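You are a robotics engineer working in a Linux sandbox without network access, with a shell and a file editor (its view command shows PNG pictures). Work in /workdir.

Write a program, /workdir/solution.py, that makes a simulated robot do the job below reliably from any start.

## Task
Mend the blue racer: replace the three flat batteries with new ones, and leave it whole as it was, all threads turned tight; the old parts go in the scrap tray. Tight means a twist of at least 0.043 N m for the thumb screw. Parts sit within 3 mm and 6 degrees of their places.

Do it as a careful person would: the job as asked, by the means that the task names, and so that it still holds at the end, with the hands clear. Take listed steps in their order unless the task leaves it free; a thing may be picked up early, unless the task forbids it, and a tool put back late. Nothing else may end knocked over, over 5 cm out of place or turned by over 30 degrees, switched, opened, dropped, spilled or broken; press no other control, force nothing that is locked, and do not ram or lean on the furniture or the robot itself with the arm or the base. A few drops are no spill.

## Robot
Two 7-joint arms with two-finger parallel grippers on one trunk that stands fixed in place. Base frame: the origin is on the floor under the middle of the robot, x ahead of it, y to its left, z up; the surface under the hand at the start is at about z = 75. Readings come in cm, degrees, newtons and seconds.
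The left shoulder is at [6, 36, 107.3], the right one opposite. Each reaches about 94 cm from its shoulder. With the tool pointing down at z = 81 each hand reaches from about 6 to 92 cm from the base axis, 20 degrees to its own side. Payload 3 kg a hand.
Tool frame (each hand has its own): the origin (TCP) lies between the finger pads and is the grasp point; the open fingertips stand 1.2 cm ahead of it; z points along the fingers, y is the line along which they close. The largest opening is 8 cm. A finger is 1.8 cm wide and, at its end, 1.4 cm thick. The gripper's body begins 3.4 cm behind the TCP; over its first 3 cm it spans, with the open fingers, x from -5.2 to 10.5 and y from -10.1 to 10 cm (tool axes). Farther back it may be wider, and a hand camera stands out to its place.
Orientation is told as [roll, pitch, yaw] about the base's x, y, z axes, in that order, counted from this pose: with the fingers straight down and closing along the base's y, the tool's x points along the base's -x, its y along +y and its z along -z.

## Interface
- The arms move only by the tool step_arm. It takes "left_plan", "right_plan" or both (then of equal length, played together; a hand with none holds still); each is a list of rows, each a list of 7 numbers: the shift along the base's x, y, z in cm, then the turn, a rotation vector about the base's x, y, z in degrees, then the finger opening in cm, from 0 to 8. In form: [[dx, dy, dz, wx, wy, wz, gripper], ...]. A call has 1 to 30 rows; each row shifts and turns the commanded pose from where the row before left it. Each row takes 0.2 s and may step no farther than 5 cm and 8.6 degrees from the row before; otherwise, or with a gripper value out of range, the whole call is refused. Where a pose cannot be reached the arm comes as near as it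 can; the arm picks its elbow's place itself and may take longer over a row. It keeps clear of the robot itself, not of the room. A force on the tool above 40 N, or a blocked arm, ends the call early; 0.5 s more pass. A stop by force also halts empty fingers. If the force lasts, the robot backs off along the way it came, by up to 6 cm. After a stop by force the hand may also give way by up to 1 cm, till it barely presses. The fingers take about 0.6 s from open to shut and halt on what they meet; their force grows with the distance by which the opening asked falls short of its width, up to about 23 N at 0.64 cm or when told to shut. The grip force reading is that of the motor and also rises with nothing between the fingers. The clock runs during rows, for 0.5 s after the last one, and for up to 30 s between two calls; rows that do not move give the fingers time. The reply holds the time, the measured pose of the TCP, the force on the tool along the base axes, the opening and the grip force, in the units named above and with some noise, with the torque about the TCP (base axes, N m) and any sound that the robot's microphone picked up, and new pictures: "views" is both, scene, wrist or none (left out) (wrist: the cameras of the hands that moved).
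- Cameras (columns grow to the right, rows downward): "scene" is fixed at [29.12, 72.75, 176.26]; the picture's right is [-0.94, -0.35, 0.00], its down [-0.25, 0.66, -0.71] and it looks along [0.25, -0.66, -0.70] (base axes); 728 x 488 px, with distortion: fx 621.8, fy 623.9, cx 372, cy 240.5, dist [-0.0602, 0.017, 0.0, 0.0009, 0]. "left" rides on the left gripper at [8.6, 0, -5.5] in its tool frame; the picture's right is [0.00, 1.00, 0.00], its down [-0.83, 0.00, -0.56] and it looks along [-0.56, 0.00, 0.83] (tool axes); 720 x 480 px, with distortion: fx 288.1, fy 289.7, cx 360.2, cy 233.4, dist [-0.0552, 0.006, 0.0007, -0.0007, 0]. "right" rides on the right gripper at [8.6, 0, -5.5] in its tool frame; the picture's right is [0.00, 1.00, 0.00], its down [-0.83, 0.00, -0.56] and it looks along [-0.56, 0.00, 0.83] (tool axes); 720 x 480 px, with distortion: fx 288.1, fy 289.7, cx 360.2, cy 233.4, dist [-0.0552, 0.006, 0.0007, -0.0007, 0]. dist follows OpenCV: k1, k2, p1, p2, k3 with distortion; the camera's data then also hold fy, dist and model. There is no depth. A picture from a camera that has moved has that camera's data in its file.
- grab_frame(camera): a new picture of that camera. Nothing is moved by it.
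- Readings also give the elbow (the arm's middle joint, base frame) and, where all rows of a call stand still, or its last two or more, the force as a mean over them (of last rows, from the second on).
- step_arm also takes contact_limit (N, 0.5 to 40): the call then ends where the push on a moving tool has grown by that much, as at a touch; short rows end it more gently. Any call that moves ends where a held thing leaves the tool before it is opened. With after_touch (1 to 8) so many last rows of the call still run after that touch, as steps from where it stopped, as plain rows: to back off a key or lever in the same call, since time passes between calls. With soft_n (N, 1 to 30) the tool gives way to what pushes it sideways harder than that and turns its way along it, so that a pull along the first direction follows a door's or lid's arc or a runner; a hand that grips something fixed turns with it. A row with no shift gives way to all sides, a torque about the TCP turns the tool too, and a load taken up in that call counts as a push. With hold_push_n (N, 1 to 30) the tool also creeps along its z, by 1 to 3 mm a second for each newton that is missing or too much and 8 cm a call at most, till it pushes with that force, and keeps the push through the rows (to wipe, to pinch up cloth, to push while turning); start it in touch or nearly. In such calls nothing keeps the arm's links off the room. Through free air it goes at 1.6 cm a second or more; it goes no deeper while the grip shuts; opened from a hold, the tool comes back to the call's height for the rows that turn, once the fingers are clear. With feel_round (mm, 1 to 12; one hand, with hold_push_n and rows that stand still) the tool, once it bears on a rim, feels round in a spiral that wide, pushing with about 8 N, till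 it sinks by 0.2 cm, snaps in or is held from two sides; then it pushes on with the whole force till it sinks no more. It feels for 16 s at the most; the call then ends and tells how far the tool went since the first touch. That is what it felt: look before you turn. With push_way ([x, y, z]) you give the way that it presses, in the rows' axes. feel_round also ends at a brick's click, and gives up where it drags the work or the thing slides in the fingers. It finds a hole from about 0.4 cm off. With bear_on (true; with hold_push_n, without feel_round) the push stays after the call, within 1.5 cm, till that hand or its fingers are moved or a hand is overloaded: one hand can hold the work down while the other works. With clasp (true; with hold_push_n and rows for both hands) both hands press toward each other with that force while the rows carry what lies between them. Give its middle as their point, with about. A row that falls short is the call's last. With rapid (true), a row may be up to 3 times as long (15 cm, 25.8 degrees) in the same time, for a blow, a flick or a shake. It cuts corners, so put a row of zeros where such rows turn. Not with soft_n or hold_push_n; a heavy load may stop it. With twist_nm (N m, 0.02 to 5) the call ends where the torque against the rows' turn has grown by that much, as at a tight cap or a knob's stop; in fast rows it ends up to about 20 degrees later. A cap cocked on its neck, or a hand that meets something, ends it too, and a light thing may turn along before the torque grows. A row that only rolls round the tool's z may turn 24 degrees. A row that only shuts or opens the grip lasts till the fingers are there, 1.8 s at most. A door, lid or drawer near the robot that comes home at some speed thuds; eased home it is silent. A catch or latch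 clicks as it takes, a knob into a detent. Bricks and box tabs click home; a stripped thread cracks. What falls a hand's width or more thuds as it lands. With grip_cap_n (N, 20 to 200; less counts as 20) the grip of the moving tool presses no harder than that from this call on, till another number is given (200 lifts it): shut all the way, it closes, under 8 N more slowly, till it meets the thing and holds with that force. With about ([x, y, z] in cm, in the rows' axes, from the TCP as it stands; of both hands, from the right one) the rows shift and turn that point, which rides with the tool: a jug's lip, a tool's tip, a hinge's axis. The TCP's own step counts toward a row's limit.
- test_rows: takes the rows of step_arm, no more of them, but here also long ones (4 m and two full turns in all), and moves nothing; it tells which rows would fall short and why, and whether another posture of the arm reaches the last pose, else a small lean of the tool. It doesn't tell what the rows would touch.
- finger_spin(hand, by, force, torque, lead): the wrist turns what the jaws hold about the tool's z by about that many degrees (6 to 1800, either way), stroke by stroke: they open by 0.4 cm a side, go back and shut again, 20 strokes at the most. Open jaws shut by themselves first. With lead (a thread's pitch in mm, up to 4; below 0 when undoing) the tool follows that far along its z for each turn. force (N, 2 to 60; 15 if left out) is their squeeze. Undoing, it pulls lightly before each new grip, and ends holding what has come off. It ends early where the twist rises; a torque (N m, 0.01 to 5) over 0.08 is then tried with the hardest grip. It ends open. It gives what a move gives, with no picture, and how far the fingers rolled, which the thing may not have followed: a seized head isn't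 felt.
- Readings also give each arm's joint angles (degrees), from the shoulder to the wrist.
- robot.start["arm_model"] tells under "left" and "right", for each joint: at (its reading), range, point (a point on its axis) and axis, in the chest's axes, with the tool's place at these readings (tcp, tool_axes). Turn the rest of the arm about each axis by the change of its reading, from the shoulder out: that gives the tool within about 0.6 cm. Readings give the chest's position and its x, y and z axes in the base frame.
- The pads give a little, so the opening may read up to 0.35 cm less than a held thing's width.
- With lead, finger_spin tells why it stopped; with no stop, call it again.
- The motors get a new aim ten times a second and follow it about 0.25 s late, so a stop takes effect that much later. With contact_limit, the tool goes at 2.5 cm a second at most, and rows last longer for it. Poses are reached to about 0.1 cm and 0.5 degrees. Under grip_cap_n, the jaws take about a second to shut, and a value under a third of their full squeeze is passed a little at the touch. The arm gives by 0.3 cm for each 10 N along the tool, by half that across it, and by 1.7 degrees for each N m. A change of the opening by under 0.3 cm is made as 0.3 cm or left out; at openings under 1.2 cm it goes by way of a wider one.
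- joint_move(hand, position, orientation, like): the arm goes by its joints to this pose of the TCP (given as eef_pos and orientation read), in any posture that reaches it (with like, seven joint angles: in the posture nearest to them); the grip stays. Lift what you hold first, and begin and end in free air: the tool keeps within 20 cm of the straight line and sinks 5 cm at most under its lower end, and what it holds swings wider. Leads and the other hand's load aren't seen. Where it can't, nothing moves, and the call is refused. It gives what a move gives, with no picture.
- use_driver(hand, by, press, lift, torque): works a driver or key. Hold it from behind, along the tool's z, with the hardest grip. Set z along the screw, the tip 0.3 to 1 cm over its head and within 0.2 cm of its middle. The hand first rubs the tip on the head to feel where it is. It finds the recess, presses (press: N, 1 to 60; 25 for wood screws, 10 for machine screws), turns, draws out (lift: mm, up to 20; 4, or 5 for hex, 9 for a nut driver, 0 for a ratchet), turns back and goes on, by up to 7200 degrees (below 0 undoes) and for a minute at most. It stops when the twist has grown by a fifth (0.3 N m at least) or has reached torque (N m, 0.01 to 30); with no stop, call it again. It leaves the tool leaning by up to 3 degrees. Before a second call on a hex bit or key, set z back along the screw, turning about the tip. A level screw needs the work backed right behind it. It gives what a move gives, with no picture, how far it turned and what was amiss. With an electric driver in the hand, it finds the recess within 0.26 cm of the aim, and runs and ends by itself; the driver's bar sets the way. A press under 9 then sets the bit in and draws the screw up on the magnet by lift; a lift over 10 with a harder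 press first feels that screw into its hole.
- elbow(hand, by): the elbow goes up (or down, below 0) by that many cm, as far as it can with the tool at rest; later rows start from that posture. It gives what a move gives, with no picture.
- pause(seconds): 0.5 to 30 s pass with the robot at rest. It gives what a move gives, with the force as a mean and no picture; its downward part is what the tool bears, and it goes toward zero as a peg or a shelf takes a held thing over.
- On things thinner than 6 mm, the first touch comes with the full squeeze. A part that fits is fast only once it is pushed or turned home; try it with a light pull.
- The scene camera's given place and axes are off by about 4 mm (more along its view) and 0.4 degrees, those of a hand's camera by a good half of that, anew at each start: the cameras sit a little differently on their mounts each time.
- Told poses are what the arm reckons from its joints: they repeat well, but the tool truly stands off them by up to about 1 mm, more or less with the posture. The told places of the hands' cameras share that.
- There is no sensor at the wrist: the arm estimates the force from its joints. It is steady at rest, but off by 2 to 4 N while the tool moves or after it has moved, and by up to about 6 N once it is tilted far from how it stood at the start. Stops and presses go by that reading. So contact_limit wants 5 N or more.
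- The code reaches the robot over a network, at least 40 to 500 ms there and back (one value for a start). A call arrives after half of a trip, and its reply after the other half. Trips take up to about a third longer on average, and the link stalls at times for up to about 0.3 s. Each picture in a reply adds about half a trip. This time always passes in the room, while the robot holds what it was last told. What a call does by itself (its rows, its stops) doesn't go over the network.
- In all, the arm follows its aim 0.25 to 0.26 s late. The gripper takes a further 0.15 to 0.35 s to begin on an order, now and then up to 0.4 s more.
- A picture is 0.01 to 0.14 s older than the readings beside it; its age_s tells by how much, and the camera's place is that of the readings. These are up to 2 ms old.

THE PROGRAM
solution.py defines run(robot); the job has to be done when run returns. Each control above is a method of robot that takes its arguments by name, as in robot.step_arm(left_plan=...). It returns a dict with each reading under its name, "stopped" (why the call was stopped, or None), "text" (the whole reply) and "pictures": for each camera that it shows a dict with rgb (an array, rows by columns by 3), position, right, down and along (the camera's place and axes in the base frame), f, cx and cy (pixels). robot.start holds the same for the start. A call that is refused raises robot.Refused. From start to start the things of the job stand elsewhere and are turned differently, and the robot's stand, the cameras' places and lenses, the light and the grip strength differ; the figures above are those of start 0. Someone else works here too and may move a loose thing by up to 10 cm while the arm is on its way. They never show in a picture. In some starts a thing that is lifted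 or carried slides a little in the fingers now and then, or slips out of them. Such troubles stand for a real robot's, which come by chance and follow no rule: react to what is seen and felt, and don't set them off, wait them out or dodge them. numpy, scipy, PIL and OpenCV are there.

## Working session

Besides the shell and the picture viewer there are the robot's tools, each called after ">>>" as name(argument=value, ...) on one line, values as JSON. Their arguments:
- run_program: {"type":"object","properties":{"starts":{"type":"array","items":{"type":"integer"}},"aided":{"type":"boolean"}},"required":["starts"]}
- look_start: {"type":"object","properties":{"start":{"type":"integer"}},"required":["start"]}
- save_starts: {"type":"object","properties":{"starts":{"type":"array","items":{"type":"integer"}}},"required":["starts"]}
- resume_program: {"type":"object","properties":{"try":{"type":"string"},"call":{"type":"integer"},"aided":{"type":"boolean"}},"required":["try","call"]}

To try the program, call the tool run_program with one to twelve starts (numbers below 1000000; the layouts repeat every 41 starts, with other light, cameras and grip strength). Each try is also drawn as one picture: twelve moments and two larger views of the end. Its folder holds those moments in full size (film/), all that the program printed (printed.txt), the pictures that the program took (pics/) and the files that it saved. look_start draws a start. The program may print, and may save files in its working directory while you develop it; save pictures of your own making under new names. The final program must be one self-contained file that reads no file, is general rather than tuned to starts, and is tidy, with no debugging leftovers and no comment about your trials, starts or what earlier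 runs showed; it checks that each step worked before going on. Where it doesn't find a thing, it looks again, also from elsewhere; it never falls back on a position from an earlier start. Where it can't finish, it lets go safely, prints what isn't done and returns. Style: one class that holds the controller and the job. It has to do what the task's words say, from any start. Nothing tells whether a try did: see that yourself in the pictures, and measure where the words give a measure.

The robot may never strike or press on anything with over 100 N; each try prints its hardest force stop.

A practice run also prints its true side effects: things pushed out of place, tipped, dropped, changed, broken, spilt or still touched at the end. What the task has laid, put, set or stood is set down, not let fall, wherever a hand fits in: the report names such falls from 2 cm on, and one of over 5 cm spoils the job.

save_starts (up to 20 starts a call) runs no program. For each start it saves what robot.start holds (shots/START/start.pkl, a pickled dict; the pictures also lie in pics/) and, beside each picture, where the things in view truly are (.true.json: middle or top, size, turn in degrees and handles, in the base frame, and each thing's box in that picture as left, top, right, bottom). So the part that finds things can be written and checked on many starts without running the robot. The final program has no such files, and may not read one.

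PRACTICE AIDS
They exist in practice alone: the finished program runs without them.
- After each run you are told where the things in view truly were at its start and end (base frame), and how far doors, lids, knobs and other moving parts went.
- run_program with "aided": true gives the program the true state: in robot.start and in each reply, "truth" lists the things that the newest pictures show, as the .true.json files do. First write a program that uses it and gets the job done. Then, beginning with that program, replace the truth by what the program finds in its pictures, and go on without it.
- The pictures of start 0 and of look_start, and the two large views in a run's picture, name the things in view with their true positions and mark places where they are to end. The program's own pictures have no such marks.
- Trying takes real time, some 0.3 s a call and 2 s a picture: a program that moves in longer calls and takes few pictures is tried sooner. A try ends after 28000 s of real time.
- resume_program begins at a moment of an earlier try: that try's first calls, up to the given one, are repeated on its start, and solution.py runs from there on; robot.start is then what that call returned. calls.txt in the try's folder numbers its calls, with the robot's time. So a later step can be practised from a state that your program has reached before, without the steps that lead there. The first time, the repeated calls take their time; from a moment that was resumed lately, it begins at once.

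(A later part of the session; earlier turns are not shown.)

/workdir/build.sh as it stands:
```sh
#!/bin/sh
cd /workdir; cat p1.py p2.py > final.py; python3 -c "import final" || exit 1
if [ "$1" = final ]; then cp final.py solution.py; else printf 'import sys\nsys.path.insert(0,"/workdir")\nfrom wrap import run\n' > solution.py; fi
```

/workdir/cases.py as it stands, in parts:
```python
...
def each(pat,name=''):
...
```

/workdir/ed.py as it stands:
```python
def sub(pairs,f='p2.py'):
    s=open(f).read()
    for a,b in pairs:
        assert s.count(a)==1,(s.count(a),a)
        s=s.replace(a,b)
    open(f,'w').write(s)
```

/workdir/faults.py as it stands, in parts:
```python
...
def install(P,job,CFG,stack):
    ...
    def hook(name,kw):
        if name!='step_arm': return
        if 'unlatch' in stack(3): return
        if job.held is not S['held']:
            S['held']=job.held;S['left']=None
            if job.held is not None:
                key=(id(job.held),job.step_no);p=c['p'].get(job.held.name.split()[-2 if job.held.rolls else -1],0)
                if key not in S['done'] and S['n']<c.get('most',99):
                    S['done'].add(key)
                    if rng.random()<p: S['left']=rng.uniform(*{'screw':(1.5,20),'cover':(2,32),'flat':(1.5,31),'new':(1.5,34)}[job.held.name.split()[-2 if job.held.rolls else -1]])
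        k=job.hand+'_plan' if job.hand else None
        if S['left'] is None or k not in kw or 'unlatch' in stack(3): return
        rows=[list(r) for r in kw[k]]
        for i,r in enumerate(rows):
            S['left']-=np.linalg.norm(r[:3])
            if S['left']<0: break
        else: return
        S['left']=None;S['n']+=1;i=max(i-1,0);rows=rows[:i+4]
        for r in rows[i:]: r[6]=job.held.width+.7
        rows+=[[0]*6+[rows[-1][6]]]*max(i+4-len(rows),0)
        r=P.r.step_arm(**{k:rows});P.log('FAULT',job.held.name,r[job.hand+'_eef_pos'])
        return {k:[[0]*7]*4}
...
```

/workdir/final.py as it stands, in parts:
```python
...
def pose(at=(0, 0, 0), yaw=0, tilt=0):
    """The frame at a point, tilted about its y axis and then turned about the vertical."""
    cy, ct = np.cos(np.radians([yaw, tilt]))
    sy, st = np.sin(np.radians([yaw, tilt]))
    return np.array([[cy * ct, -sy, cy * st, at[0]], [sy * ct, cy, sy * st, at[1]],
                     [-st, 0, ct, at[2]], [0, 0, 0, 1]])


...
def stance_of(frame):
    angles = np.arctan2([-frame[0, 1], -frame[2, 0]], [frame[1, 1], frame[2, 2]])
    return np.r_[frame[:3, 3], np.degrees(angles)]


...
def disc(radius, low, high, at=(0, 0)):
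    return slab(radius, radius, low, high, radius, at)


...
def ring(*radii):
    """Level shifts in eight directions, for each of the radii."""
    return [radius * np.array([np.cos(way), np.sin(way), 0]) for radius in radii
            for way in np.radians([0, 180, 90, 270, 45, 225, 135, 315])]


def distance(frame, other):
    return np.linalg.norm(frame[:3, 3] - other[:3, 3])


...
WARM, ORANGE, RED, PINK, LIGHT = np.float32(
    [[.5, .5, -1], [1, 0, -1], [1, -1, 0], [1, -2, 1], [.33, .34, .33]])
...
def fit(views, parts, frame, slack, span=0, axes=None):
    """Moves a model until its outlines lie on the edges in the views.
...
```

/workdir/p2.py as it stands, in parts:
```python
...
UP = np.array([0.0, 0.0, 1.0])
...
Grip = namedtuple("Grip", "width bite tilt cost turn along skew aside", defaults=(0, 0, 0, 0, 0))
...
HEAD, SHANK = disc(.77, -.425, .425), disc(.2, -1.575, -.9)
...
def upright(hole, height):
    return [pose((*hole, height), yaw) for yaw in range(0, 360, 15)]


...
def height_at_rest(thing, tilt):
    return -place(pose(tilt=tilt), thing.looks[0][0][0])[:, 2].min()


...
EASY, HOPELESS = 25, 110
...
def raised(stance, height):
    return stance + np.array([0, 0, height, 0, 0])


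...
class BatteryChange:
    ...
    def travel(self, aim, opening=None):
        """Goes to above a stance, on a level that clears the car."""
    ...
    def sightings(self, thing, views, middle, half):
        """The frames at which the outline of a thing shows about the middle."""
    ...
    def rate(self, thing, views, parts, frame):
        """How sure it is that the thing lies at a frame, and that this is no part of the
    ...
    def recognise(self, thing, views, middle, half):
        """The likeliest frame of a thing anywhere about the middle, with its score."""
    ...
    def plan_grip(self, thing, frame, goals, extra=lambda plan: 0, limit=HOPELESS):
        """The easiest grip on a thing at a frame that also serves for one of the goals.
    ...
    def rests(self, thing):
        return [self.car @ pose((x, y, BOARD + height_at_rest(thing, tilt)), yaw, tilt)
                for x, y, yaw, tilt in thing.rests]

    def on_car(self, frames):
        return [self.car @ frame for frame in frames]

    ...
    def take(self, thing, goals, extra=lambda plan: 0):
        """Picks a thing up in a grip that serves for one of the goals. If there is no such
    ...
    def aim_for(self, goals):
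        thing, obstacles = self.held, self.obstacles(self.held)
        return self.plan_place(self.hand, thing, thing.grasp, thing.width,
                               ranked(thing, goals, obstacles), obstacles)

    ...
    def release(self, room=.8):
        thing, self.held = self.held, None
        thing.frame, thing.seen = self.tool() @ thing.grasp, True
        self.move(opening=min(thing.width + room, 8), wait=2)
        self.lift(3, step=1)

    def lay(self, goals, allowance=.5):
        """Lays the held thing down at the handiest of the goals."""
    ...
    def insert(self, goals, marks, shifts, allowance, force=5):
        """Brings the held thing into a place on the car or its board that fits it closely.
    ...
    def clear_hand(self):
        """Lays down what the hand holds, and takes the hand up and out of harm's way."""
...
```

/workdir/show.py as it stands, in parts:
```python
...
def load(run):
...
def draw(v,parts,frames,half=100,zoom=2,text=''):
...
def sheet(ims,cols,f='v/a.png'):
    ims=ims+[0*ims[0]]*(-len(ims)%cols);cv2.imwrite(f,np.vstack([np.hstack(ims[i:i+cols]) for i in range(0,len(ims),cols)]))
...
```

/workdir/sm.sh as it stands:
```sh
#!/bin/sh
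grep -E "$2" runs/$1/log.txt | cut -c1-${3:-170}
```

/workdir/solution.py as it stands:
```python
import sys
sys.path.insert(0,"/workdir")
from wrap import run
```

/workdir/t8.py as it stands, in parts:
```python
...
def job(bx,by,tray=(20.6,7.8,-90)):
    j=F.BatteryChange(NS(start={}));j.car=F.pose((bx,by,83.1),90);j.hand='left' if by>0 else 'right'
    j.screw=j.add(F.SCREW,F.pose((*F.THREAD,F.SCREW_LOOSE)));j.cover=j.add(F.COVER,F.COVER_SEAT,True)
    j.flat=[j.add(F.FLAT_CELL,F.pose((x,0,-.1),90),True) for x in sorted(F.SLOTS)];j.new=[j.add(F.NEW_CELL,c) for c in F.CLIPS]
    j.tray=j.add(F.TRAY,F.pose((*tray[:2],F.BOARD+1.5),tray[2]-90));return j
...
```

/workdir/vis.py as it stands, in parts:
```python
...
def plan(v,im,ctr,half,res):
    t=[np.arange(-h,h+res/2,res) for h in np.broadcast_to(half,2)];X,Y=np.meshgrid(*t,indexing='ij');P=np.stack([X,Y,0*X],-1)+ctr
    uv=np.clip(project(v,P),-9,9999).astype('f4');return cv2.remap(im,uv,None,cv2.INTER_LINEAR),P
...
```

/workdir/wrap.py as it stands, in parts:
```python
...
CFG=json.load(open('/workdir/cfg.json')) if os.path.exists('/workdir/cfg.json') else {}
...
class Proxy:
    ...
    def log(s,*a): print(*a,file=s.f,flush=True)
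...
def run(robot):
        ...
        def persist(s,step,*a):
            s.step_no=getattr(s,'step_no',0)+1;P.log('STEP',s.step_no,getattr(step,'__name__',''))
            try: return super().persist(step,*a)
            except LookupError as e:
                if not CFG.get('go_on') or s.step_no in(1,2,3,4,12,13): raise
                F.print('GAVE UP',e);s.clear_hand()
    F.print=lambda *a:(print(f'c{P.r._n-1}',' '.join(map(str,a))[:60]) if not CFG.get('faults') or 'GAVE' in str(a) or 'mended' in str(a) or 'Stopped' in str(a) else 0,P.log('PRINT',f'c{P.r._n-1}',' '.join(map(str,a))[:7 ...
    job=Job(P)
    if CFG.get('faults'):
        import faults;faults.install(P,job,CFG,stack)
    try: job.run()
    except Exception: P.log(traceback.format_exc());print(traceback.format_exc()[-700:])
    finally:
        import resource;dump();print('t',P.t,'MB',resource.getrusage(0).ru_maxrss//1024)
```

>>> run_program(starts=[6,14,18,20,21,22,25,27], aided=true)

```text
start 6: the program ran to its end; ended at 1085 s after 498 calls; force stops 0; side effects: none; picture: runs/039_start6/film.png
truly, at the start (base frame, cm): fresh battery middle [54.3, -19.7, 77.7], turned -90.0 degrees; fresh battery middle [54.3, -23.5, 77.7], turned -90.0 degrees; fresh battery middle [54.3, -27.3, 77.7], turned -90.0 degrees; cell cover middle [63.3, -3.9, 83.6], turned -90.0 degrees; thumb screw middle [63.3, -8.9, 83.5], turned -90.0 degrees; rally scrap top [55.5, 17.7, 76.8], turned -90.0 degrees; scrap tray middle [55.5, 17.7, 77.9], turned -90.0 degrees; blue racer middle [63.3, -3.2, 80.5], turned -90.0 degrees; battery job board middle [60.5, -3.0, 78.6], turned -90.0 degrees; screwdriver middle [79.2, 21.3, 75.8], turned -70.0 degrees; test button middle [85.0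, 7.0, 77.0], slid to -0.0 (shut 0.0, open 0.3); battery tester middle [89.0, 7.0, 76.5], turned -90.0 degrees
truly, at the end (base frame, cm): cell cover middle [63.4, -4.0, 83.6], turned -90.0 degrees; thumb screw middle [63.4, -9.0, 83.5], turned -20.0 degrees; flat battery middle [57.9, 17.7, 77.5], turned 0.0 degrees; flat battery middle [55.6, 17.7, 77.5], turned 180.0 degrees; flat battery middle [53.2, 17.7, 77.5], turned 1.0 degrees; rally scrap top [55.5, 17.7, 76.8], turned -90.0 degrees; scrap tray middle [55.5, 17.7, 77.9], turned -90.0 degrees; duster middle [79.0, 43.0, 75.3], its own corners [[70.4, 49.5, 75.1], [70.4, 48.9, 75.3], [70.8, 49.0, 75.4], [71.2, 49.3, 75.6]], 27% lying open
truly, parts that move: test button slides from 0 (shut) to 3 (open) mm: -0 at the start, -0 to -0 on the way, -0 at the end; tester spring slides from 0 (shut) to 3 (open) mm: -0 at the start, -0 to -0 on the way, -0 at the end; tester needle turns from 0 (shut) to 85 (open) degrees: 0 at the start, 0 to 0 on the way, 0 at the end; charger switch slides from 0 (shut) to 14 (open) mm: 0 at the start, 0 to 0 on the way, 0 at the end; green box lid turns from 0 (shut) to 115 (open) degrees: -0 at the start, -0 to -0 on the way, -0 at the end
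c496 The racer is mended.
t 1084.9 MB 239

start 14: the program ran to its end; ended at 1068 s after 508 calls; force stops 0; side effects: none; picture: runs/039_start14/film.png
truly, at the start (base frame, cm): fresh battery middle [54.3, -9.7, 77.7], turned -90.0 degrees; fresh battery middle [54.3, -13.5, 77.7], turned -90.0 degrees; fresh battery middle [54.3, -17.3, 77.7], turned -90.0 degrees; cell cover middle [63.3, 6.1, 83.6], turned -90.0 degrees; thumb screw middle [63.3, 1.1, 83.5], turned -90.0 degrees; rally scrap top [55.5, 27.7, 76.8], turned -90.0 degrees; scrap tray middle [55.5, 27.7, 77.9], turned -90.0 degrees; blue racer leaflet middle [84.3, -15.6, 88.3], turned -90.0 degrees; blue racer middle [63.3, 6.8, 80.5], turned -90.0 degrees; battery job board middle [60.5, 7.0, 78.6], turned -90.0 degrees; screwdriver middle [79.2, 31.3, 75.8], turned -70.0 degrees
truly, at the end (base frame, cm): cell cover middle [63.3, 6.1, 83.6], turned -90.0 degrees; thumb screw middle [63.3, 1.1, 83.5], turned -45.0 degrees; flat battery middle [57.7, 27.6, 77.5], turned -180.0 degrees; flat battery middle [55.5, 27.7, 77.5], turned -180.0 degrees; flat battery middle [53.3, 27.7, 77.5], turned 1.0 degrees; rally scrap top [55.5, 27.6, 76.8], turned -90.0 degrees; scrap tray middle [55.5, 27.6, 77.9], turned -90.0 degrees
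truly, parts that move: test button slides from 0 (shut) to 3 (open) mm: -0 at the start, -0 to -0 on the way, -0 at the end; tester spring slides from 0 (shut) to 3 (open) mm: -0 at the start, -0 to -0 on the way, -0 at the end; tester needle turns from 0 (shut) to 85 (open) degrees: 0 at the start, 0 to 0 on the way, 0 at the end; charger switch slides from 0 (shut) to 14 (open) mm: 0 at the start, 0 to 0 on the way, 0 at the end; green box lid turns from 0 (shut) to 115 (open) degrees: -0 at the start, -0 to -0 on the way, -0 at the end; front charger spring slides from 0 (shut) to 3 (open) mm: -0 at the start, -0 to -0 on the way, -0 at the end
c506 The racer is mended.
t 1067.5 MB 236

start 18: the program ran to its end; ended at 1101 s after 502 calls; force stops 0; side effects: none; picture: runs/039_start18/film.png
truly, at the start (base frame, cm): fresh battery middle [59.3, -9.7, 77.7], turned -90.0 degrees; fresh battery middle [59.3, -13.5, 77.7], turned -90.0 degrees; fresh battery middle [59.3, -17.3, 77.7], turned -90.0 degrees; cell cover middle [68.3, 6.1, 83.6], turned -90.0 degrees; thumb screw middle [68.3, 1.1, 83.5], turned -90.0 degrees; rally scrap top [60.5, 27.7, 76.8], turned -90.0 degrees; scrap tray middle [60.5, 27.7, 77.9], turned -90.0 degrees; blue racer leaflet middle [89.7, -9.5, 88.3], turned -90.0 degrees; blue racer middle [68.3, 6.8, 80.5], turned -90.0 degrees; battery job board middle [65.5, 7.0, 78.6], turned -90.0 degrees
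truly, at the end (base frame, cm): cell cover middle [68.3, 6.0, 83.6], turned -91.0 degrees; thumb screw middle [68.2, 1.1, 83.5], turned -46.0 degrees; flat battery middle [62.5, 27.6, 77.5], turned 0.0 degrees; flat battery middle [58.4, 27.7, 77.5], turned -180.0 degrees; flat battery middle [60.0, 27.7, 77.5], turned 1.0 degrees; rally scrap top [60.5, 27.7, 76.8], turned -90.0 degrees; scrap tray middle [60.5, 27.7, 77.9], turned -90.0 degrees
truly, parts that move: test button slides from 0 (shut) to 3 (open) mm: -0 at the start, -0 to -0 on the way, -0 at the end; tester spring slides from 0 (shut) to 3 (open) mm: -0 at the start, -0 to -0 on the way, -0 at the end; tester needle turns from 0 (shut) to 85 (open) degrees: 0 at the start, 0 to 0 on the way, 0 at the end; charger switch slides from 0 (shut) to 14 (open) mm: 0 at the start, 0 to 0 on the way, 0 at the end
c500 The racer is mended.
t 1100.8 MB 235

start 20: the program ran to its end; ended at 989 s after 500 calls; force stops 0; side effects: none; picture: runs/039_start20/film.png
truly, at the start (base frame, cm): fresh battery middle [64.3, -9.7, 77.7], turned -90.0 degrees; fresh battery middle [64.3, -13.5, 77.7], turned -90.0 degrees; fresh battery middle [64.3, -17.3, 77.7], turned -90.0 degrees; cell cover middle [73.3, 6.1, 83.6], turned -90.0 degrees; thumb screw middle [73.3, 1.1, 83.5], turned -90.0 degrees; rally scrap top [65.5, 27.7, 76.8], turned -90.0 degrees; scrap tray middle [65.5, 27.7, 77.9], turned -90.0 degrees; blue racer middle [73.3, 6.8, 80.5], turned -90.0 degrees; battery job board middle [70.5, 7.0, 78.6], turned -90.0 degrees
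truly, at the end (base frame, cm): cell cover middle [73.2, 6.0, 83.6], turned -90.0 degrees; thumb screw middle [73.2, 1.0, 83.5], turned -41.0 degrees; flat battery middle [67.7, 27.8, 77.5], turned -3.0 degrees; flat battery middle [63.5, 27.7, 77.5], turned 180.0 degrees; flat battery middle [65.3, 27.7, 77.5], turned 0.0 degrees; rally scrap top [65.5, 27.7, 76.8], turned -90.0 degrees; scrap tray middle [65.5, 27.7, 77.9], turned -90.0 degrees
truly, parts that move: test button slides from 0 (shut) to 3 (open) mm: -0 at the start, -0 to -0 on the way, -0 at the end; tester spring slides from 0 (shut) to 3 (open) mm: -0 at the start, -0 to -0 on the way, -0 at the end; tester needle turns from 0 (shut) to 85 (open) degrees: 0 at the start, 0 to 0 on the way, 0 at the end; charger switch slides from 0 (shut) to 14 (open) mm: 0 at the start, 0 to 0 on the way, 0 at the end; green box lid turns from 0 (shut) to 115 (open) degrees: -0 at the start, -0 to -0 on the way, -0 at the end; front charger spring slides from 0 (shut) to 3 (open) mm: -0 at the start, -0 to -0 on the way, -0 at the end
c498 The racer is mended.
t 988.7 MB 237

start 21: the program ran to its end; ended at 939 s after 491 calls; force stops 0; side effects: none; picture: runs/039_start21/film.png
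truly, at the start (base frame, cm): fresh battery middle [69.3, -19.7, 77.7], turned -90.0 degrees; fresh battery middle [69.3, -23.5, 77.7], turned -90.0 degrees; fresh battery middle [69.3, -27.3, 77.7], turned -90.0 degrees; cell cover middle [78.3, -3.9, 83.6], turned -90.0 degrees; thumb screw middle [78.3, -8.9, 83.5], turned -90.0 degrees; rally scrap top [70.5, 17.7, 76.8], turned -90.0 degrees; scrap tray middle [70.5, 17.7, 77.9], turned -90.0 degrees; blue racer middle [78.3, -3.2, 80.5], turned -90.0 degrees
truly, at the end (base frame, cm): fresh battery middle [78.4, -0.5, 83.0], turned -90.0 degrees; fresh battery middle [78.4, -5.5, 83.0], turned -90.0 degrees; cell cover middle [78.4, -3.9, 83.6], turned -90.0 degrees; thumb screw middle [78.4, -8.9, 83.5], turned -24.0 degrees; flat battery middle [73.0, 17.7, 77.5], turned -1.0 degrees; flat battery middle [70.5, 17.7, 77.5], turned -178.0 degrees; flat battery middle [68.8, 17.6, 77.5], turned -176.0 degrees; rally scrap top [70.6, 17.7, 76.8], turned -90.0 degrees
truly, parts that move: test button slides from 0 (shut) to 3 (open) mm: -0 at the start, -0 to -0 on the way, -0 at the end; tester spring slides from 0 (shut) to 3 (open) mm: -0 at the start, -0 to -0 on the way, -0 at the end; tester needle turns from 0 (shut) to 85 (open) degrees: 0 at the start, 0 to 0 on the way, 0 at the end; charger switch slides from 0 (shut) to 14 (open) mm: 0 at the start, 0 to 0 on the way, 0 at the end; green box lid turns from 0 (shut) to 115 (open) degrees: -0 at the start, -0 to -0 on the way, -0 at the end
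c489 The racer is mended.
t 939.0 MB 240

start 22: the program ran to its end; ended at 792 s after 437 calls; force stops 0; side effects: none; picture: runs/039_start22/film.png
truly, at the start (base frame, cm): fresh battery middle [69.3, -19.7, 77.7], turned -90.0 degrees; fresh battery middle [69.3, -23.5, 77.7], turned -90.0 degrees; fresh battery middle [69.3, -27.3, 77.7], turned -90.0 degrees; cell cover middle [78.3, -3.9, 83.6], turned -90.0 degrees; thumb screw middle [78.3, -8.9, 83.5], turned -90.0 degrees; rally scrap top [70.5, 17.7, 76.8], turned -90.0 degrees; scrap tray middle [70.5, 17.7, 77.9], turned -90.0 degrees; blue racer middle [78.3, -3.2, 80.5], turned -90.0 degrees; battery job board middle [75.5, -3.0, 78.6], turned -90.0 degrees; screwdriver middle [94.2, 21.3, 75.8], turned -70.0 degrees
truly, at the end (base frame, cm): fresh battery middle [78.3, -0.5, 83.0], turned -90.0 degrees; cell cover middle [78.2, -4.0, 83.6], turned -90.0 degrees; thumb screw middle [67.1, -6.5, 77.0], turned 109.0 degrees; flat battery middle [72.7, 17.7, 77.5], turned -180.0 degrees; flat battery middle [70.5, 17.7, 77.5], turned -1.0 degrees; flat battery middle [68.3, 17.7, 77.5], turned -180.0 degrees; rally scrap top [70.5, 17.7, 76.8], turned -90.0 degrees
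truly, parts that move: test button slides from 0 (shut) to 3 (open) mm: -0 at the start, -0 to -0 on the way, -0 at the end; tester spring slides from 0 (shut) to 3 (open) mm: -0 at the start, -0 to -0 on the way, -0 at the end; tester needle turns from 0 (shut) to 85 (open) degrees: 0 at the start, 0 to 0 on the way, 0 at the end; green box lid turns from 0 (shut) to 115 (open) degrees: -0 at the start, -0 to -0 on the way, -0 at the end; charger switch slides from 0 (shut) to 14 (open) mm: 0 at the start, 0 to 0 on the way, 0 at the end
c422 the thumb screw left the fingers
c433 Stopped: the thumb screw lies where no hand gets at it. Not 
t 791.5 MB 294

start 25: the program ran to its end; ended at 937 s after 495 calls; force stops 0; side effects: none; picture: runs/039_start25/film.png
truly, at the start (base frame, cm): fresh battery middle [59.3, -19.7, 77.7], turned -90.0 degrees; fresh battery middle [59.3, -23.5, 77.7], turned -90.0 degrees; fresh battery middle [59.3, -27.3, 77.7], turned -90.0 degrees; cell cover middle [68.3, -3.9, 83.6], turned -90.0 degrees; thumb screw middle [68.3, -8.9, 83.5], turned -90.0 degrees; rally scrap top [60.5, 17.7, 76.8], turned -90.0 degrees; scrap tray middle [60.5, 17.7, 77.9], turned -90.0 degrees; blue racer middle [68.3, -3.2, 80.5], turned -90.0 degrees; battery job board middle [65.5, -3.0, 78.6], turned -90.0 degrees
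truly, at the end (base frame, cm): cell cover middle [68.3, -3.9, 83.6], turned -91.0 degrees; thumb screw middle [68.2, -8.9, 83.5], turned -20.0 degrees; rally scrap top [60.5, 17.8, 76.8], turned -90.0 degrees; scrap tray middle [60.5, 17.8, 77.9], turned -90.0 degrees
truly, parts that move: test button slides from 0 (shut) to 3 (open) mm: -0 at the start, -0 to -0 on the way, -0 at the end; tester spring slides from 0 (shut) to 3 (open) mm: -0 at the start, -0 to -0 on the way, -0 at the end; tester needle turns from 0 (shut) to 85 (open) degrees: 0 at the start, 0 to 0 on the way, 0 at the end; charger switch slides from 0 (shut) to 14 (open) mm: 0 at the start, 0 to 0 on the way, 0 at the end; green box lid turns from 0 (shut) to 115 (open) degrees: -0 at the start, -0 to -0 on the way, -0 at the end
c493 The racer is mended.
t 937.1 MB 240

start 27: the program ran to its end; ended at 1061 s after 494 calls; force stops 0; side effects: none; picture: runs/039_start27/film.png
truly, at the start (base frame, cm): fresh battery middle [64.3, -24.7, 77.7], turned -90.0 degrees; fresh battery middle [64.3, -28.5, 77.7], turned -90.0 degrees; fresh battery middle [64.3, -32.3, 77.7], turned -90.0 degrees; cell cover middle [73.3, -8.9, 83.6], turned -90.0 degrees; thumb screw middle [73.3, -13.9, 83.5], turned -90.0 degrees; rally scrap top [65.5, 12.7, 76.8], turned -90.0 degrees; scrap tray middle [65.5, 12.7, 77.9], turned -90.0 degrees; blue racer middle [73.3, -8.2, 80.5], turned -90.0 degrees; screwdriver middle [89.2, 16.3, 75.8], turned -70.0 degrees; battery job board middle [70.5, -8.0, 78.6], turned -90.0 degrees
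truly, at the end (base frame, cm): cell cover middle [73.3, -9.1, 83.6], turned -91.0 degrees; thumb screw middle [73.2, -14.0, 83.5], turned -25.0 degrees; flat battery middle [65.6, 12.5, 78.9], turned -45.0 degrees; flat battery middle [65.5, 12.5, 77.5], turned 0.0 degrees; flat battery middle [63.5, 12.5, 77.5], turned -179.0 degrees; rally scrap top [65.5, 12.6, 76.8], turned -90.0 degrees
truly, parts that move: test button slides from 0 (shut) to 3 (open) mm: -0 at the start, -0 to -0 on the way, -0 at the end; tester spring slides from 0 (shut) to 3 (open) mm: -0 at the start, -0 to -0 on the way, -0 at the end; tester needle turns from 0 (shut) to 85 (open) degrees: 0 at the start, 0 to 0 on the way, 0 at the end; charger switch slides from 0 (shut) to 14 (open) mm: 0 at the start, 0 to 0 on the way, 0 at the end
c492 The racer is mended.
t 1060.4 MB 238
```

```bash
cd /workdir && ./sm.sh 039_start22 'STEP 1[23]|PLAN the thumb|GRASP the thumb|PRINT|RECOG' 150; grep -n -B8 "PRINT c422" runs/039_start22/log.txt | grep -v " fit " | cut -c1-200; ./sm.sh 039_start27 'STEP [5-8]|PLAN a flat|SEE a flat|LOWER a flat|SEE the scrap' 150; grep -c . runs/039_*/log.txt; grep -E "GRASP" runs/039_*/log.txt | awk '{print $1}' | uniq -c
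```

```text
   RECOGNISE the scrap tray 35 0.74 [21, 8, -5, 0, 0] err [0.07, -0.03, -0.06]
   PLAN the thumb screw right [78.32, -9.23, 85.18, 90.0, 0.0] cost 0.4 (0.5, 0, 0, 0)
   GRASP the thumb screw [0.32, -0.0, -0.79, -0.0, 0.05] err ([0.0, -0.07, -0.01], -44.0, 0)
   GRASP the thumb screw [0.32, -0.0, -0.78, -0.0, 0.07] err ([-0.02, -0.06, 0.04], -89.0, 0)
   GRASP the thumb screw [0.32, -0.0, -0.75, -0.0, 0.05] err ([-0.07, 0.01, -0.02], -89.0, 0)
STEP 12 refit_cover
STEP 13 start_screw
   PLAN the thumb screw right [66.71, -13.69, 78.97, 45.0, 0.0] cost 0.4 (0.5, 0, 0, 0)
   GRASP the thumb screw [0.32, 0.0, -0.65, -0.0, -0.05] err ([0.01, -0.04, -0.01], -90.0, 1)
PRINT c422 the thumb screw left the fingers
   RECOGNISE the thumb screw 19 0.87 [-3, 11, -6, -70, 172] err [0.35, 0.18, 0.77] TRUE [[-3, 11, -6]]
PRINT c433 Stopped: the thumb screw lies where no hand gets at it. Not done: put 
682-c417 751.7 r settle<reach_for<take [66.75, -13.72, 79.03] [-0.1, 0.0, 44.9] Fz -0.3 Mz 0.13 w 2.88 j [13, 6, -19]  
683-c418 752.8 r settle<reach_for<take [66.67, -13.65, 78.9] [-0.1, 0.0, 44.9] Fz 0.2 Mz 0.17 w 2.88 j [14, 6, -19]  
684-c419 755.0 r close_on<pick<take [66.68, -13.67, 78.91] [-0.1, 0.0, 44.8] Fz 0.1 Mz 0.22 w 1.51 j [13, 6, -19]  
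685-c420 PIC right
687-   GRASP the thumb screw [0.32, 0.0, -0.65, -0.0, -0.05] err ([0.01, -0.04, -0.01], -90.0, 1)
688-c421 756.9 r pick<take<start_screw [66.69, -13.68, 80.53] [-0.1, 0.0, 44.8] Fz 0.4 Mz 0.02 w 1.51 j [13, 6, -20]  
689-c422 758.4 r carry<travel<insert [66.63, -13.66, 87.14] [-0.2, -0.1, 44.8] Fz 0.5 Mz 0.08 w 0.5 j [13, 7, -20] stopped in row 5 (right hand): the held thing left the tool; 
690:PRINT c422 the thumb screw left the fingers
STEP 5 <lambda>
   PLAN a flat battery right [73.13, -10.63, 84.62, 90.2, 0.0] cost 12.8 (-0.37, 90, 0, 0)
   SEE a flat battery True [73.11, -10.54, 83.05, 179.97, -0.0] err ([-0.19, -0.04, 0.05], -90.0, 0)
   SEE a flat battery True [73.1, -10.51, 83.05, 179.71, -0.0] err ([-0.2, -0.01, 0.05], -90.0, 0)
   SEE the scrap tray True [65.49, 12.65, 77.85, -89.27, -0.0] err ([-0.01, -0.05, -0.05], -90.0, 0)
   LOWER a flat battery 0.12
   SEE the scrap tray True [65.4, 12.62, 77.94, -89.25, -0.0] err ([-0.1, -0.08, 0.04], -90.0, 0)
   SEE a flat battery True [63.41, 12.52, 77.66, 91.3, 0.16] err ([-0.09, -0.08, 0.16], -179.0, 0)
STEP 6 <lambda>
   PLAN a flat battery right [73.12, -8.13, 84.62, 90.2, 0.0] cost 12.8 (-0.37, 90, 0, 0)
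   SEE a flat battery True [73.13, -8.11, 83.05, 179.94, -0.0] err ([-0.07, -0.11, 0.05], 90.0, 0)
   SEE a flat battery True [73.14, -8.09, 83.05, 179.93, -0.0] err ([-0.06, -0.09, 0.05], 90.0, 0)
   SEE the scrap tray True [65.37, 12.65, 77.86, -89.66, -0.0] err ([-0.13, -0.05, -0.04], -90.0, 0)
   LOWER a flat battery 0.14
   SEE the scrap tray True [65.36, 12.56, 77.94, -89.95, -0.0] err ([-0.14, -0.14, 0.04], -90.0, 0)
   SEE a flat battery True [65.4, 12.39, 77.68, 91.13, 0.14] err ([-0.1, -0.21, 0.18], 0.0, 0)
STEP 7 <lambda>
   PLAN a flat battery right [73.11, -5.63, 84.62, 90.2, 0.0] cost 15.1 (-0.37, 90, 0, 0)
   SEE a flat battery True [73.09, -5.59, 83.05, -179.92, -0.0] err ([-0.11, 0.01, 0.05], -90.0, 0)
   SEE a flat battery True [73.08, -5.54, 83.05, 179.8, -0.0] err ([-0.12, 0.06, 0.05], -90.0, 0)
   SEE the scrap tray True [65.49, 12.54, 77.99, -89.72, -0.0] err ([-0.01, -0.16, 0.09], -90.0, 0)
   LOWER a flat battery -0.32
   SEE the scrap tray True [65.49, 12.44, 77.96, -89.99, -0.0] err ([-0.01, -0.26, 0.06], -90.0, 0)
   SEE a flat battery True [65.21, 12.19, 78.85, -135.14, 0.1] err ([-0.39, -0.31, -0.05], -45.0, 0)
STEP 8 read_bay
runs/039_start14/log.txt:794
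runs/039_start18/log.txt:798
runs/039_start20/log.txt:786
runs/039_start21/log.txt:777
runs/039_start22/log.txt:707
runs/039_start25/log.txt:781
runs/039_start27/log.txt:785
runs/039_start6/log.txt:784
     24 runs/039_start14/log.txt:
     25 runs/039_start18/log.txt:
     24 runs/039_start20/log.txt:
     24 runs/039_start21/log.txt:
     22 runs/039_start22/log.txt:
     24 runs/039_start25/log.txt:
     25 runs/039_start27/log.txt:
     24 runs/039_start6/log.txt:
```

```bash
cd /workdir && python3 - <<'E'
import show as S, final as F, numpy as np,pickle
views,fits=S.load('039_start22')
c=pickle.load(open('runs/039_start22/cases.pkl','rb'))[-1]
print(c['truth'])
t=F.pose(c['truth'][0]['centre'])
ims=[S.draw(views[n],[(F.disc(.1,0,.1),0)],[t],80,2.6,f'{n}') for n in c['views']]
S.sheet(ims,4)
E
```

```text
[{'name': 'thumb screw', 'centre': [67.1, -6.5, 77.0], 'size': [1.6, 1.6, 2.0], 'yaw': 109.0, 'tilt': 57, 'foot_top_z': [75.7, 78.3]}]
```

View /workdir/v/a.png

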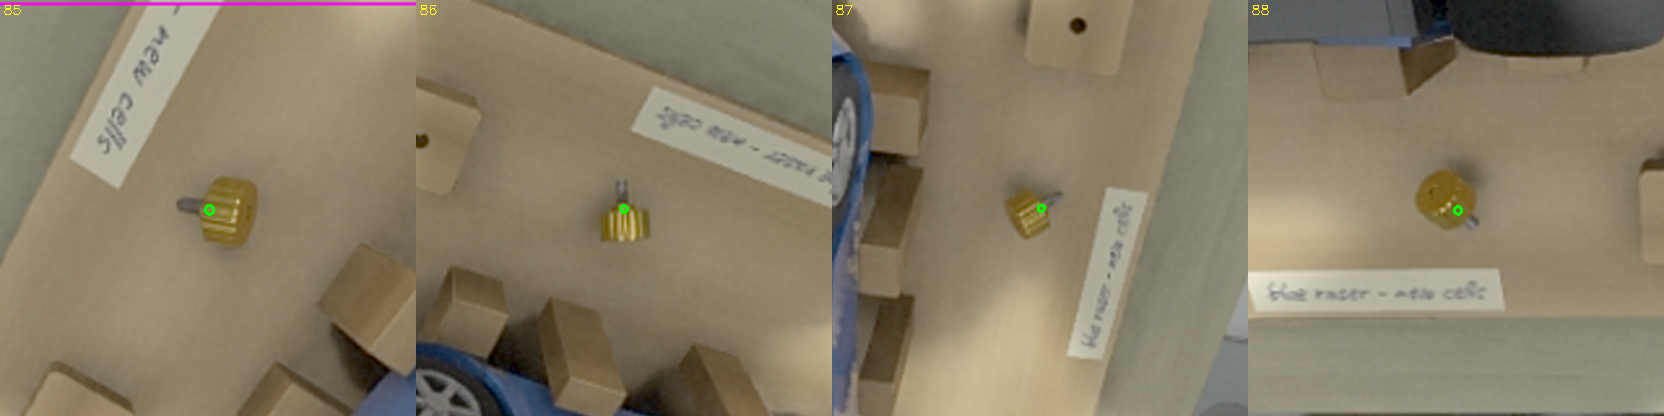

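```bash
cd /workdir && python3 - <<'E'
from ed import sub
sub([("lies=(90, 180)","lies=(60, 90, 180)")])
E
./build.sh && python3 - <<'E'
import cases as C, final as F, numpy as np,time,show as S
for name,c,build,views,fits in C.each('039_start22','screw'):
    j,t,vs=build();t0=time.time()
    out=[]
    for masked,parts,frame in j.sightings(t,vs,c['middle'],c['half']):
        for turned in (frame,frame@F.pose(yaw=180)):
            s=j.rate(t,masked,parts,turned)
            if s>.4: print(round(s,2),F.stance_of(turned),np.degrees(np.arccos(turned[2,2])).round(),[round(F.fit(masked,[p],turned,[.05]*3+[0]*3).match,2) for p in parts])
    r=j.recognise(t,vs,c['middle'],c['half']);print(name,round(r.score,2),r.frame is not None and F.stance_of(r.frame),round(time.time()-t0,1))
    t.frame=r.frame;t.seen=True;j.hand='right'
    S.sheet([S.draw(v,t.looks[0],[r.frame],40,5) for v in vs],4)
    p=j.plan_grip(t,t.frame,j.on_car(F.upright(F.STAND,F.SCREW_STOOD)));print(p.cost,getattr(p,'aim',0),getattr(p,'hand',0))
E
```

```text
1.05 [67.53 -6.27 77.25 29.44 56.05] 56.0 [np.float64(0.97), np.float64(0.45)]
1.05 [  67.53   -6.27   77.25 -150.56  -56.05] 56.0 [np.float64(0.97), np.float64(0.45)]
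0.58 [67.52 -6.26 77.21 38.45 87.2 ] 87.0 [np.float64(0.64), np.float64(0.3)]
0.58 [  67.52   -6.26   77.21 -141.55  -87.2 ] 87.0 [np.float64(0.64), np.float64(0.3)]
0.73 [ 67.54  -6.28  77.29   0.09 176.27] 176.0 [np.float64(0.77), np.float64(0.32)]
0.73 [  67.54   -6.28   77.29 -179.91 -176.27] 176.0 [np.float64(0.77), np.float64(0.32)]
0.85 [ 67.52  -6.27  77.2   20.41 172.24] 172.0 [np.float64(0.8), np.float64(0.38)]
0.85 [  67.52   -6.27   77.2  -159.59 -172.24] 172.0 [np.float64(0.79), np.float64(0.38)]
0.97 [67.53 -6.27 77.25 29.44 56.05] 56.0 [np.float64(0.97), np.float64(0.03)]
0.97 [  67.53   -6.27   77.25 -150.56  -56.05] 56.0 [np.float64(0.97), np.float64(0.03)]
0.5 [67.52 -6.26 77.21 38.45 87.2 ] 87.0 [np.float64(0.64), np.float64(0.08)]
0.5 [  67.52   -6.26   77.21 -141.55  -87.2 ] 87.0 [np.float64(0.64), np.float64(0.09)]
0.75 [ 67.54  -6.28  77.29   0.09 176.27] 176.0 [np.float64(0.77), np.float64(0.33)]
0.75 [  67.54   -6.28   77.29 -179.91 -176.27] 176.0 [np.float64(0.77), np.float64(0.34)]
0.87 [ 67.52  -6.27  77.2   20.41 172.24] 172.0 [np.float64(0.8), np.float64(0.42)]
0.87 [  67.52   -6.27   77.2  -159.59 -172.24] 172.0 [np.float64(0.79), np.float64(0.42)]
039_start22:1 1.05 [67.53 -6.27 77.25 29.44 56.05] 14.1
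110 0 0
```

View /workdir/v/a.png

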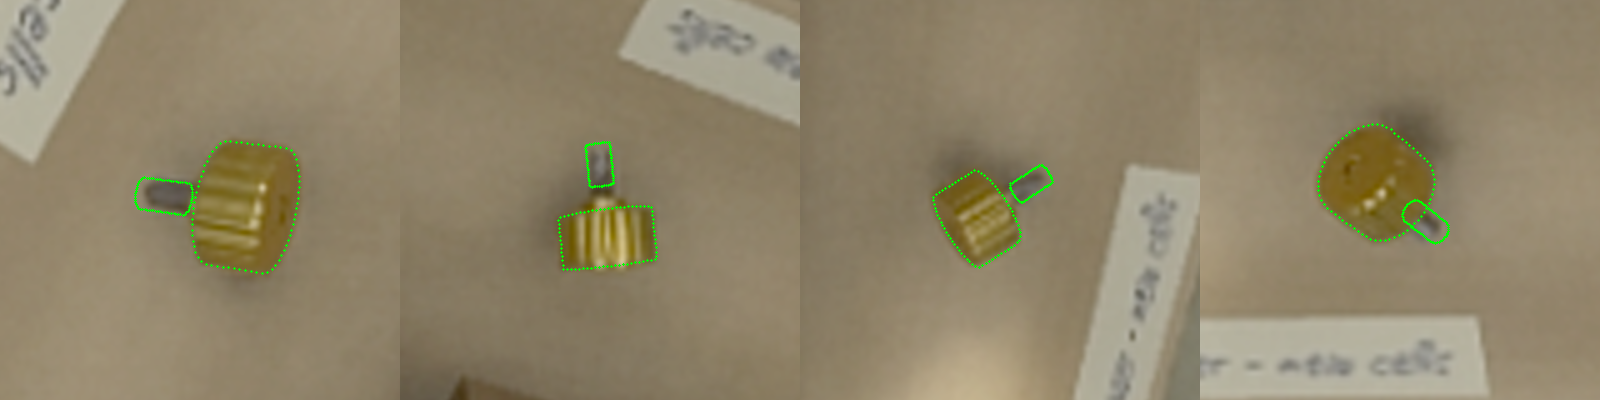

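```bash
cd /workdir && python3 - <<'E'
import cases as C, final as F, numpy as np,time,show as S
for name,c,build,views,fits in C.each('039_start22','screw'):
    j,t,vs=build()
    fr=F.pose([67.53,-6.27,77.25],29.44,56.05)
    fr=F.fit(vs,t.looks[0][:1],fr,[.3,.3,.3,8,8,8]).frame;print(F.stance_of(fr),np.degrees(np.arcsin(fr[2,1])))
    for r,lo,hi in ((.2,-1.575,-.9),(.15,-1.5,-.8),(.15,-1.45,-.7),(.17,-1.5,-.7),(.13,-1.45,-.7),(.15,-1.575,-.7)):
        print(r,lo,hi,[[round(F.fit(vs,[(F.disc(r,lo,hi),col)],f,[.1]*3+[0]*3).match,2) for f in (fr,fr@F.pose(tilt=180))] for col in (-F.ORANGE,F.LIGHT,-F.LIGHT,-F.WARM)])
E
python3 - <<'E'
import json,glob
d=json.load(open(glob.glob('/workdir/shots/0/*left*.true.json')[0]))
for t in (d if isinstance(d,list) else d['things']):
    if 'screw' in t['name']: print(t)
E
```

```text
[67.54 -6.27 77.26 26.33 55.89] 1.8279888555169481
0.2 -1.575 -0.9 [[np.float64(0.53), np.float64(0.09)], [np.float64(0.17), np.float64(0.1)], [np.float64(0.68), np.float64(0.01)], [np.float64(0.49), np.float64(0.09)]]
0.15 -1.5 -0.8 [[np.float64(0.58), np.float64(0.08)], [np.float64(0.12), np.float64(0.09)], [np.float64(0.7), np.float64(0.0)], [np.float64(0.55), np.float64(0.08)]]
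0.15 -1.45 -0.7 [[np.float64(0.54), np.float64(0.08)], [np.float64(0.11), np.float64(0.08)], [np.float64(0.67), np.float64(0.01)], [np.float64(0.52), np.float64(0.08)]]
0.17 -1.5 -0.7 [[np.float64(0.51), np.float64(0.08)], [np.float64(0.11), np.float64(0.09)], [np.float64(0.67), np.float64(0.02)], [np.float64(0.51), np.float64(0.08)]]
0.13 -1.45 -0.7 [[np.float64(0.54), np.float64(0.07)], [np.float64(0.12), np.float64(0.08)], [np.float64(0.63), np.float64(0.0)], [np.float64(0.52), np.float64(0.07)]]
0.15 -1.575 -0.7 [[np.float64(0.46), np.float64(0.07)], [np.float64(0.12), np.float64(0.07)], [np.float64(0.61), np.float64(0.0)], [np.float64(0.41), np.float64(0.07)]]Traceback (most recent call last):
  File "<stdin>", line 2, in <module>
IndexError: list index out of range
```

```bash
cd /workdir && python3 - <<'E'
from ed import sub
sub([("HEAD, SHANK = disc(.77, -.425, .425), disc(.2, -1.575, -.9)","HEAD, SHANK = disc(.77, -.425, .425), disc(.17, -1.54, -.8)"),
("lies=(60, 90, 180), leans=(0,), wobble=(5, 8),","lies=(58, 90, 180), leans=(0,), wobble=(5, 8),"),
("for colour in (-ORANGE, LIGHT)],\n    grips=[Grip(1.47, .5, 0, aside=.35), Grip(1.47, .15, 56, 8)],",
 "for colour in (-LIGHT, LIGHT)],\n    grips=[Grip(1.47, .5, 0, aside=.35), Grip(1.47, .15, 56, 8),\n           *[Grip(1.47, .5, 16, 10 + .4 * abs(skew), skew=skew) for skew in (20, -20, 40, -40)]],"),
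("for tilt in (90, 114)])","for tilt in (58, 90, 114)])"),
("""            for turned in (frame, frame @ pose(yaw=180)):""","""            for turned in (frame, frame @ (pose(tilt=180) if thing is self.screw else pose(yaw=180))):"""),
])
E
python3 - <<'E'
s=open('/workdir/wrap.py').read()
s=s.replace("""    try: job.run()
""","""    try:
        if CFG.get('scenario'): import scen;getattr(scen,CFG['scenario'])(F,P,job,CFG)
        else: job.run()
""")
open('/workdir/wrap.py','w').write(s)
open('/workdir/scen.py','w').write('''"""dev scenarios"""
import numpy as np
def quiet(job,f):
    job.no_faults=True
    try: job.persist(f)
    finally: job.no_faults=False
def screw(F,P,job,CFG):
    for f in (job.survey,job.unscrew,job.stand_screw): quiet(job,f)
    for k in range(CFG.get('n',5)):
        job.step_no+=1;job.misses=[];goals=F.upright(F.THREAD,F.SCREW_LOOSE)
        try:
            job.take(job.screw,lambda:job.on_car(goals));job.insert(goals,[F.TAB_HOLE],F.ring(.1,.2),.22)
            job.insert(F.upright(F.STAND,F.SCREW_STOOD),[F.STAND_HOLE],F.ring(.12),.65);job.release(1.4);continue
        except RuntimeError as e: F.print(e);job.clear_hand()
        try: quiet(job,job.stand_screw);P.log('PRINT RECOVERED');print('R',end=' ')
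        except LookupError as e: F.print('GAVE UP',e);job.clear_hand();return
def cover(F,P,job,CFG):
    for f in (job.survey,job.unscrew,job.stand_screw,job.remove_cover): quiet(job,f)
    for k in range(CFG.get('n',5)):
        job.step_no+=1;job.misses=[]
        try:
            job.take(job.cover,lambda:[job.car@F.COVER_SEAT],job.room_to_hold)
            job.travel(F.raised(job.aim_for([job.car@F.COVER_SEAT]).aim,2.6));job.lay(job.rests(job.cover));continue
        except RuntimeError as e: F.print(e);job.clear_hand()
        except LookupError as e: F.print('GAVE UP',e);job.clear_hand();return
        try: quiet(job,lambda:(job.take(job.cover,lambda:job.rests(job.cover),job.room_to_hold),job.lay(job.rests(job.cover))));P.log('PRINT RECOVERED');print('R',end=' ')
        except LookupError as e: F.print('GAVE UP',e);job.clear_hand();return
''')
s=open('/workdir/faults.py').read()
s=s.replace("        if name!='step_arm': return\n","        if name!='step_arm': return\n        if getattr(job,'no_faults',0): S['held']=job.held;S['left']=None;return\n")
s=s.replace("'screw':(1.5,20)","'screw':(1.5,21)")
open('/workdir/faults.py','w').write(s)
E
cd /workdir; echo '{"scenario":"screw","n":5,"faults":{"seed":1,"p":{"screw":1}}}' > cfg.json; ./build.sh;  python3 - <<'E'
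import cases as C, final as F, numpy as np,time,show as S
for name,c,build,views,fits in C.each('039_start22','screw'):
    j,t,vs=build();t0=time.time()
    r=j.recognise(t,vs,c['middle'],c['half']);print(name,round(r.score,2),r.frame is not None and F.stance_of(r.frame),round(time.time()-t0,1))
    t.frame=r.frame;t.seen=True;j.hand='right';goals=j.on_car(F.upright(F.STAND,F.SCREW_STOOD))
    p=j.plan_grip(t,t.frame,goals);print(p.cost,getattr(p,'aim',0),getattr(p,'hand',0),time.time()-t0)
    p=j.plan_grip(t,t.frame,j.rests(t));print(p.cost,getattr(p,'aim',0),getattr(p,'hand',0),getattr(p,'grip',0),time.time()-t0)
    for rest in j.rests(t):
        p=j.plan_grip(t,rest,goals);print(F.stance_of(rest),round(p.cost,1),getattr(p,'aim',0),getattr(p,'hand',0))
E
```

```text
039_start22:1 1.12 [67.53 -6.27 77.26 29.51 55.62] 5.2
110 0 0 5.32291316986084
16.01089535147772 [ 67.18  -6.47  78.17 209.51  24.  ] right Grip(width=1.47, bite=0.15, tilt=56, cost=8, turn=0, along=0, skew=0, aside=0) 5.349096775054932
[  66.07   -1.64   77.28 -179.92   58.  ] 11.0 [65.72 -1.64 77.98  0.08  0.  ] right
[  66.07   -1.64   77.17 -179.92   90.  ] 26.4 [ 65.35  -1.64  77.99 180.08  56.  ] right
[  66.07   -1.64   77.28 -179.92  114.  ] 110 0 0
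[  66.06    4.36   77.28 -179.92   58.  ] 11.1 [65.71  4.36 77.98  0.08  0.  ] right
[  66.06    4.36   77.17 -179.92   90.  ] 26.4 [ 65.35   4.36  77.99 180.08  56.  ] right
[  66.06    4.36   77.28 -179.92  114.  ] 110 0 0
[  66.05   10.36   77.28 -179.92   58.  ] 37.1 [65.7  10.36 77.98  0.08  0.  ] right
[  66.05   10.36   77.17 -179.92   90.  ] 52.9 [ 65.34  10.36  77.99 180.08  56.  ] right
[  66.05   10.36   77.28 -179.92  114.  ] 110 0 0
```

```bash
cd /workdir && python3 - <<'E'
from ed import sub
sub([("""    rests=[(x, 12.2, 90, tilt) for x in (1.5, 7.5, 13.5) for tilt in (58, 90, 114)])""",
"""    rests=[(x, y, yaw, tilt) for x, y in ((1.5, 12.2), (7.5, 12.2), (-21.5, -3), (21.5, -3))
           for yaw, tilt in product(range(0, 360, 90), (58, 90))])"""),
("""                rests = [rest for rest in self.rests(thing) if distance(rest, thing.frame) > 3
                         and self.plan_grip(thing, rest, goals(), limit=EASY).cost < EASY]
""","""                limit = min(plan.cost - 10, EASY + 5)
                rests = [rest for rest in self.rests(thing) if distance(rest, thing.frame) > 3
                         and self.plan_grip(thing, rest, goals(), limit=limit).cost < limit]
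""")])
E
./build.sh; cat > t10.py <<'E'
import t8,final as F,numpy as np,time
for bx,by in ((63.3,-8),(73.3,2),(78.3,-3),(78.3,12)):
  j=t8.job(bx,by);t=j.screw;goals=j.on_car(F.upright(F.STAND,F.SCREW_STOOD));t0=time.time()
  costs=[(j.plan_grip(t,r,goals).cost,r) for r in j.rests(t)]
  print(bx,by,[int(c) for c,_ in costs]);rests=[r for c,r in costs if c<30]
  for lie in (58,90,180):
    print('  lie',lie)
    for y in (14,11,8.5,7):
      row=[]
      for x in (-14,-10.5,-7,-4,0):
        s=''
        for yaw in ((0,) if lie==180 else range(0,360,45)):
            z=F.STAND_TOP if abs(x+10.5)<1.5 and abs(y-11.25)<1.5 else F.BOARD
            fr=j.car@F.pose((x,y,z+F.height_at_rest(t,lie)),yaw,lie)
            c=j.plan_grip(t,fr,goals).cost;d=j.plan_grip(t,fr,rests).cost if c>25 else c
            s+='.' if c<=25 else 'v' if d<45 else 'w' if d<110 else 'X'
        row.append(s)
      print('    ',y,*row)
  print(time.time()-t0)
E
python3 t10.py
```

```text
63.3 -8 [110, 110, 10, 26, 110, 110, 47, 90, 63, 110, 10, 26, 110, 110, 18, 90, 14, 86, 59, 110, 10, 30, 49, 109, 11, 31, 59, 110, 15, 87, 49, 110]
  lie 58
     14 vv...v.. wv.vwv.v v..vvv.v v...vv.v v...vv.v
     11 vvwwvvww v...vv.v wwwvwwwv Xv.vXvvv Xv.vXvvv
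     8.5 vwwwvwww wv.vwvvv Xv..Xvvv Xw.vXvvv Xw.wXvvv
     7 vww.wwwv XXvwXwvw Xw.wXwvw XwwXXwwX XwwwXwww
  lie 90
     14 vvvvvvvv wvvvwvvv vvvvvvvv vvvvvvvv vvvvvvvv
     11 vvwwvvww vvvvvvvv wwwvwwwv XvvvXvvv XvvvXvvv
     8.5 vwwwvwww wvvvwvvv XwvvXwvv XvvvXvvv XvvvXvvv
     7 wwwvvwwv XwvwXwvw XwvwXwvw XwwXXwwX XwwwXwww
  lie 180
     14 X X X X X
     11 X X X X X
     8.5 X X X X X
     7 X X X X X
74.17925786972046
73.3 2 [110, 110, 10, 26, 110, 110, 47, 110, 63, 110, 10, 26, 110, 110, 18, 90, 15, 87, 60, 110, 11, 31, 50, 110, 10, 30, 59, 110, 14, 86, 48, 110]
  lie 58
     14 vv...v.. wv.vwv.v v..vvv.v v...vv.v v...vv.v
     11 vvwwvvww v...vv.v wwwvwwwv Xv.vXvvv Xv.vXvvv
     8.5 vwwwvwww wv.vwvvv Xv..Xvvv Xw.vXvvv Xw.wXvvv
     7 vww.wwwv XXvwXwvw Xw.wXwvw XwwXXwwX XwwwXwww
  lie 90
     14 vvvvvvvv wvvvwvvv vvvvvvvv vvvvvvvv vvvvvvvv
     11 vvwwvvww vvvvvvvv wwwvwwwv XvvvXvvv XvvvXvvv
     8.5 vwwwvwww wvvvwvvv XwvvXwvv XvvvXvvv XvvvXvvv
     7 wwwvvwwv XwvwXwvw XwvwXwvw XwwXXwwX XwwwXwww
  lie 180
     14 X X X X X
     11 X X X X X
     8.5 X X X X X
     7 X X X X X
101.88521122932434
78.3 -3 [110, 110, 11, 26, 110, 110, 47, 110, 63, 110, 11, 26, 110, 110, 18, 110, 14, 110, 59, 110, 11, 31, 58, 110, 12, 32, 60, 110, 15, 110, 60, 110]
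  lie 58
     14 vv...v.. wv.vwv.v v..vvv.v v...vv.v v...vv.v
     11 vvwwvvww v...vv.v wwwvwwwv Xv.vXvvv Xv.vXvvv
     8.5 vwwwvwww wv.vwvvv Xv..Xvvv Xw.vXvvv Xw.wXvvv
     7 vww.wwwv XXvwXwvw Xw.wXwvw XwwXXwwX XwwwXwww
  lie 90
     14 vvvvvvvv wvvvwvvv vvvvvvvv vvvvvvvv vvvvvvvv
     11 vvwwvvww vvvvvvvv wwwvwwwv XvvvXvvv XvvvXvvv
     8.5 vwwwvwww wvvvwvvv XwvvXwvv XvvvXvvv XvvvXvvv
     7 wwwvvwwv XwvwXwvw XwvwXwvw XwwXXwwX XwwwXwww
  lie 180
     14 X X X X X
     11 X X X X X
     8.5 X X X X X
     7 X X X X X
95.60757827758789
78.3 12 [110, 110, 10, 26, 110, 110, 47, 110, 63, 110, 10, 26, 110, 110, 18, 110, 58, 110, 60, 110, 12, 32, 64, 110, 10, 31, 59, 110, 14, 86, 58, 110]
  lie 58
     14 vv...v.. wv.vwv.v v..vvv.v v...vv.v v...vv.v
     11 vvwwvvww v...vv.v wwwvwwwv Xv.vXvvv Xv.vXvvv
     8.5 vwwwvwww wv.vwvvv Xv..Xvvv Xw.vXvvv Xw.wXvvv
     7 vww.wwwv XXvwXwvw Xw.wXwvw XwwXXwwX XwwwXwww
  lie 90
     14 vvvvvvvv wvvvwvvv vvvvvvvv vvvvvvvv vvvvvvvv
     11 vvwwvvww vvvvvvvv wwwvwwwv XvvvXvvv XvvvXvvv
     8.5 vwwwvwww wvvvwvvv XwvvXwvv XvvvXvvv XvvvXvvv
     7 wwwvvwwv XwvwXwvw XwvwXwvw XwwXXwwX XwwwXwww
  lie 180
     14 X X X X X
     11 X X X X X
     8.5 X X X X X
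     7 X X X X X
103.03158259391785
```

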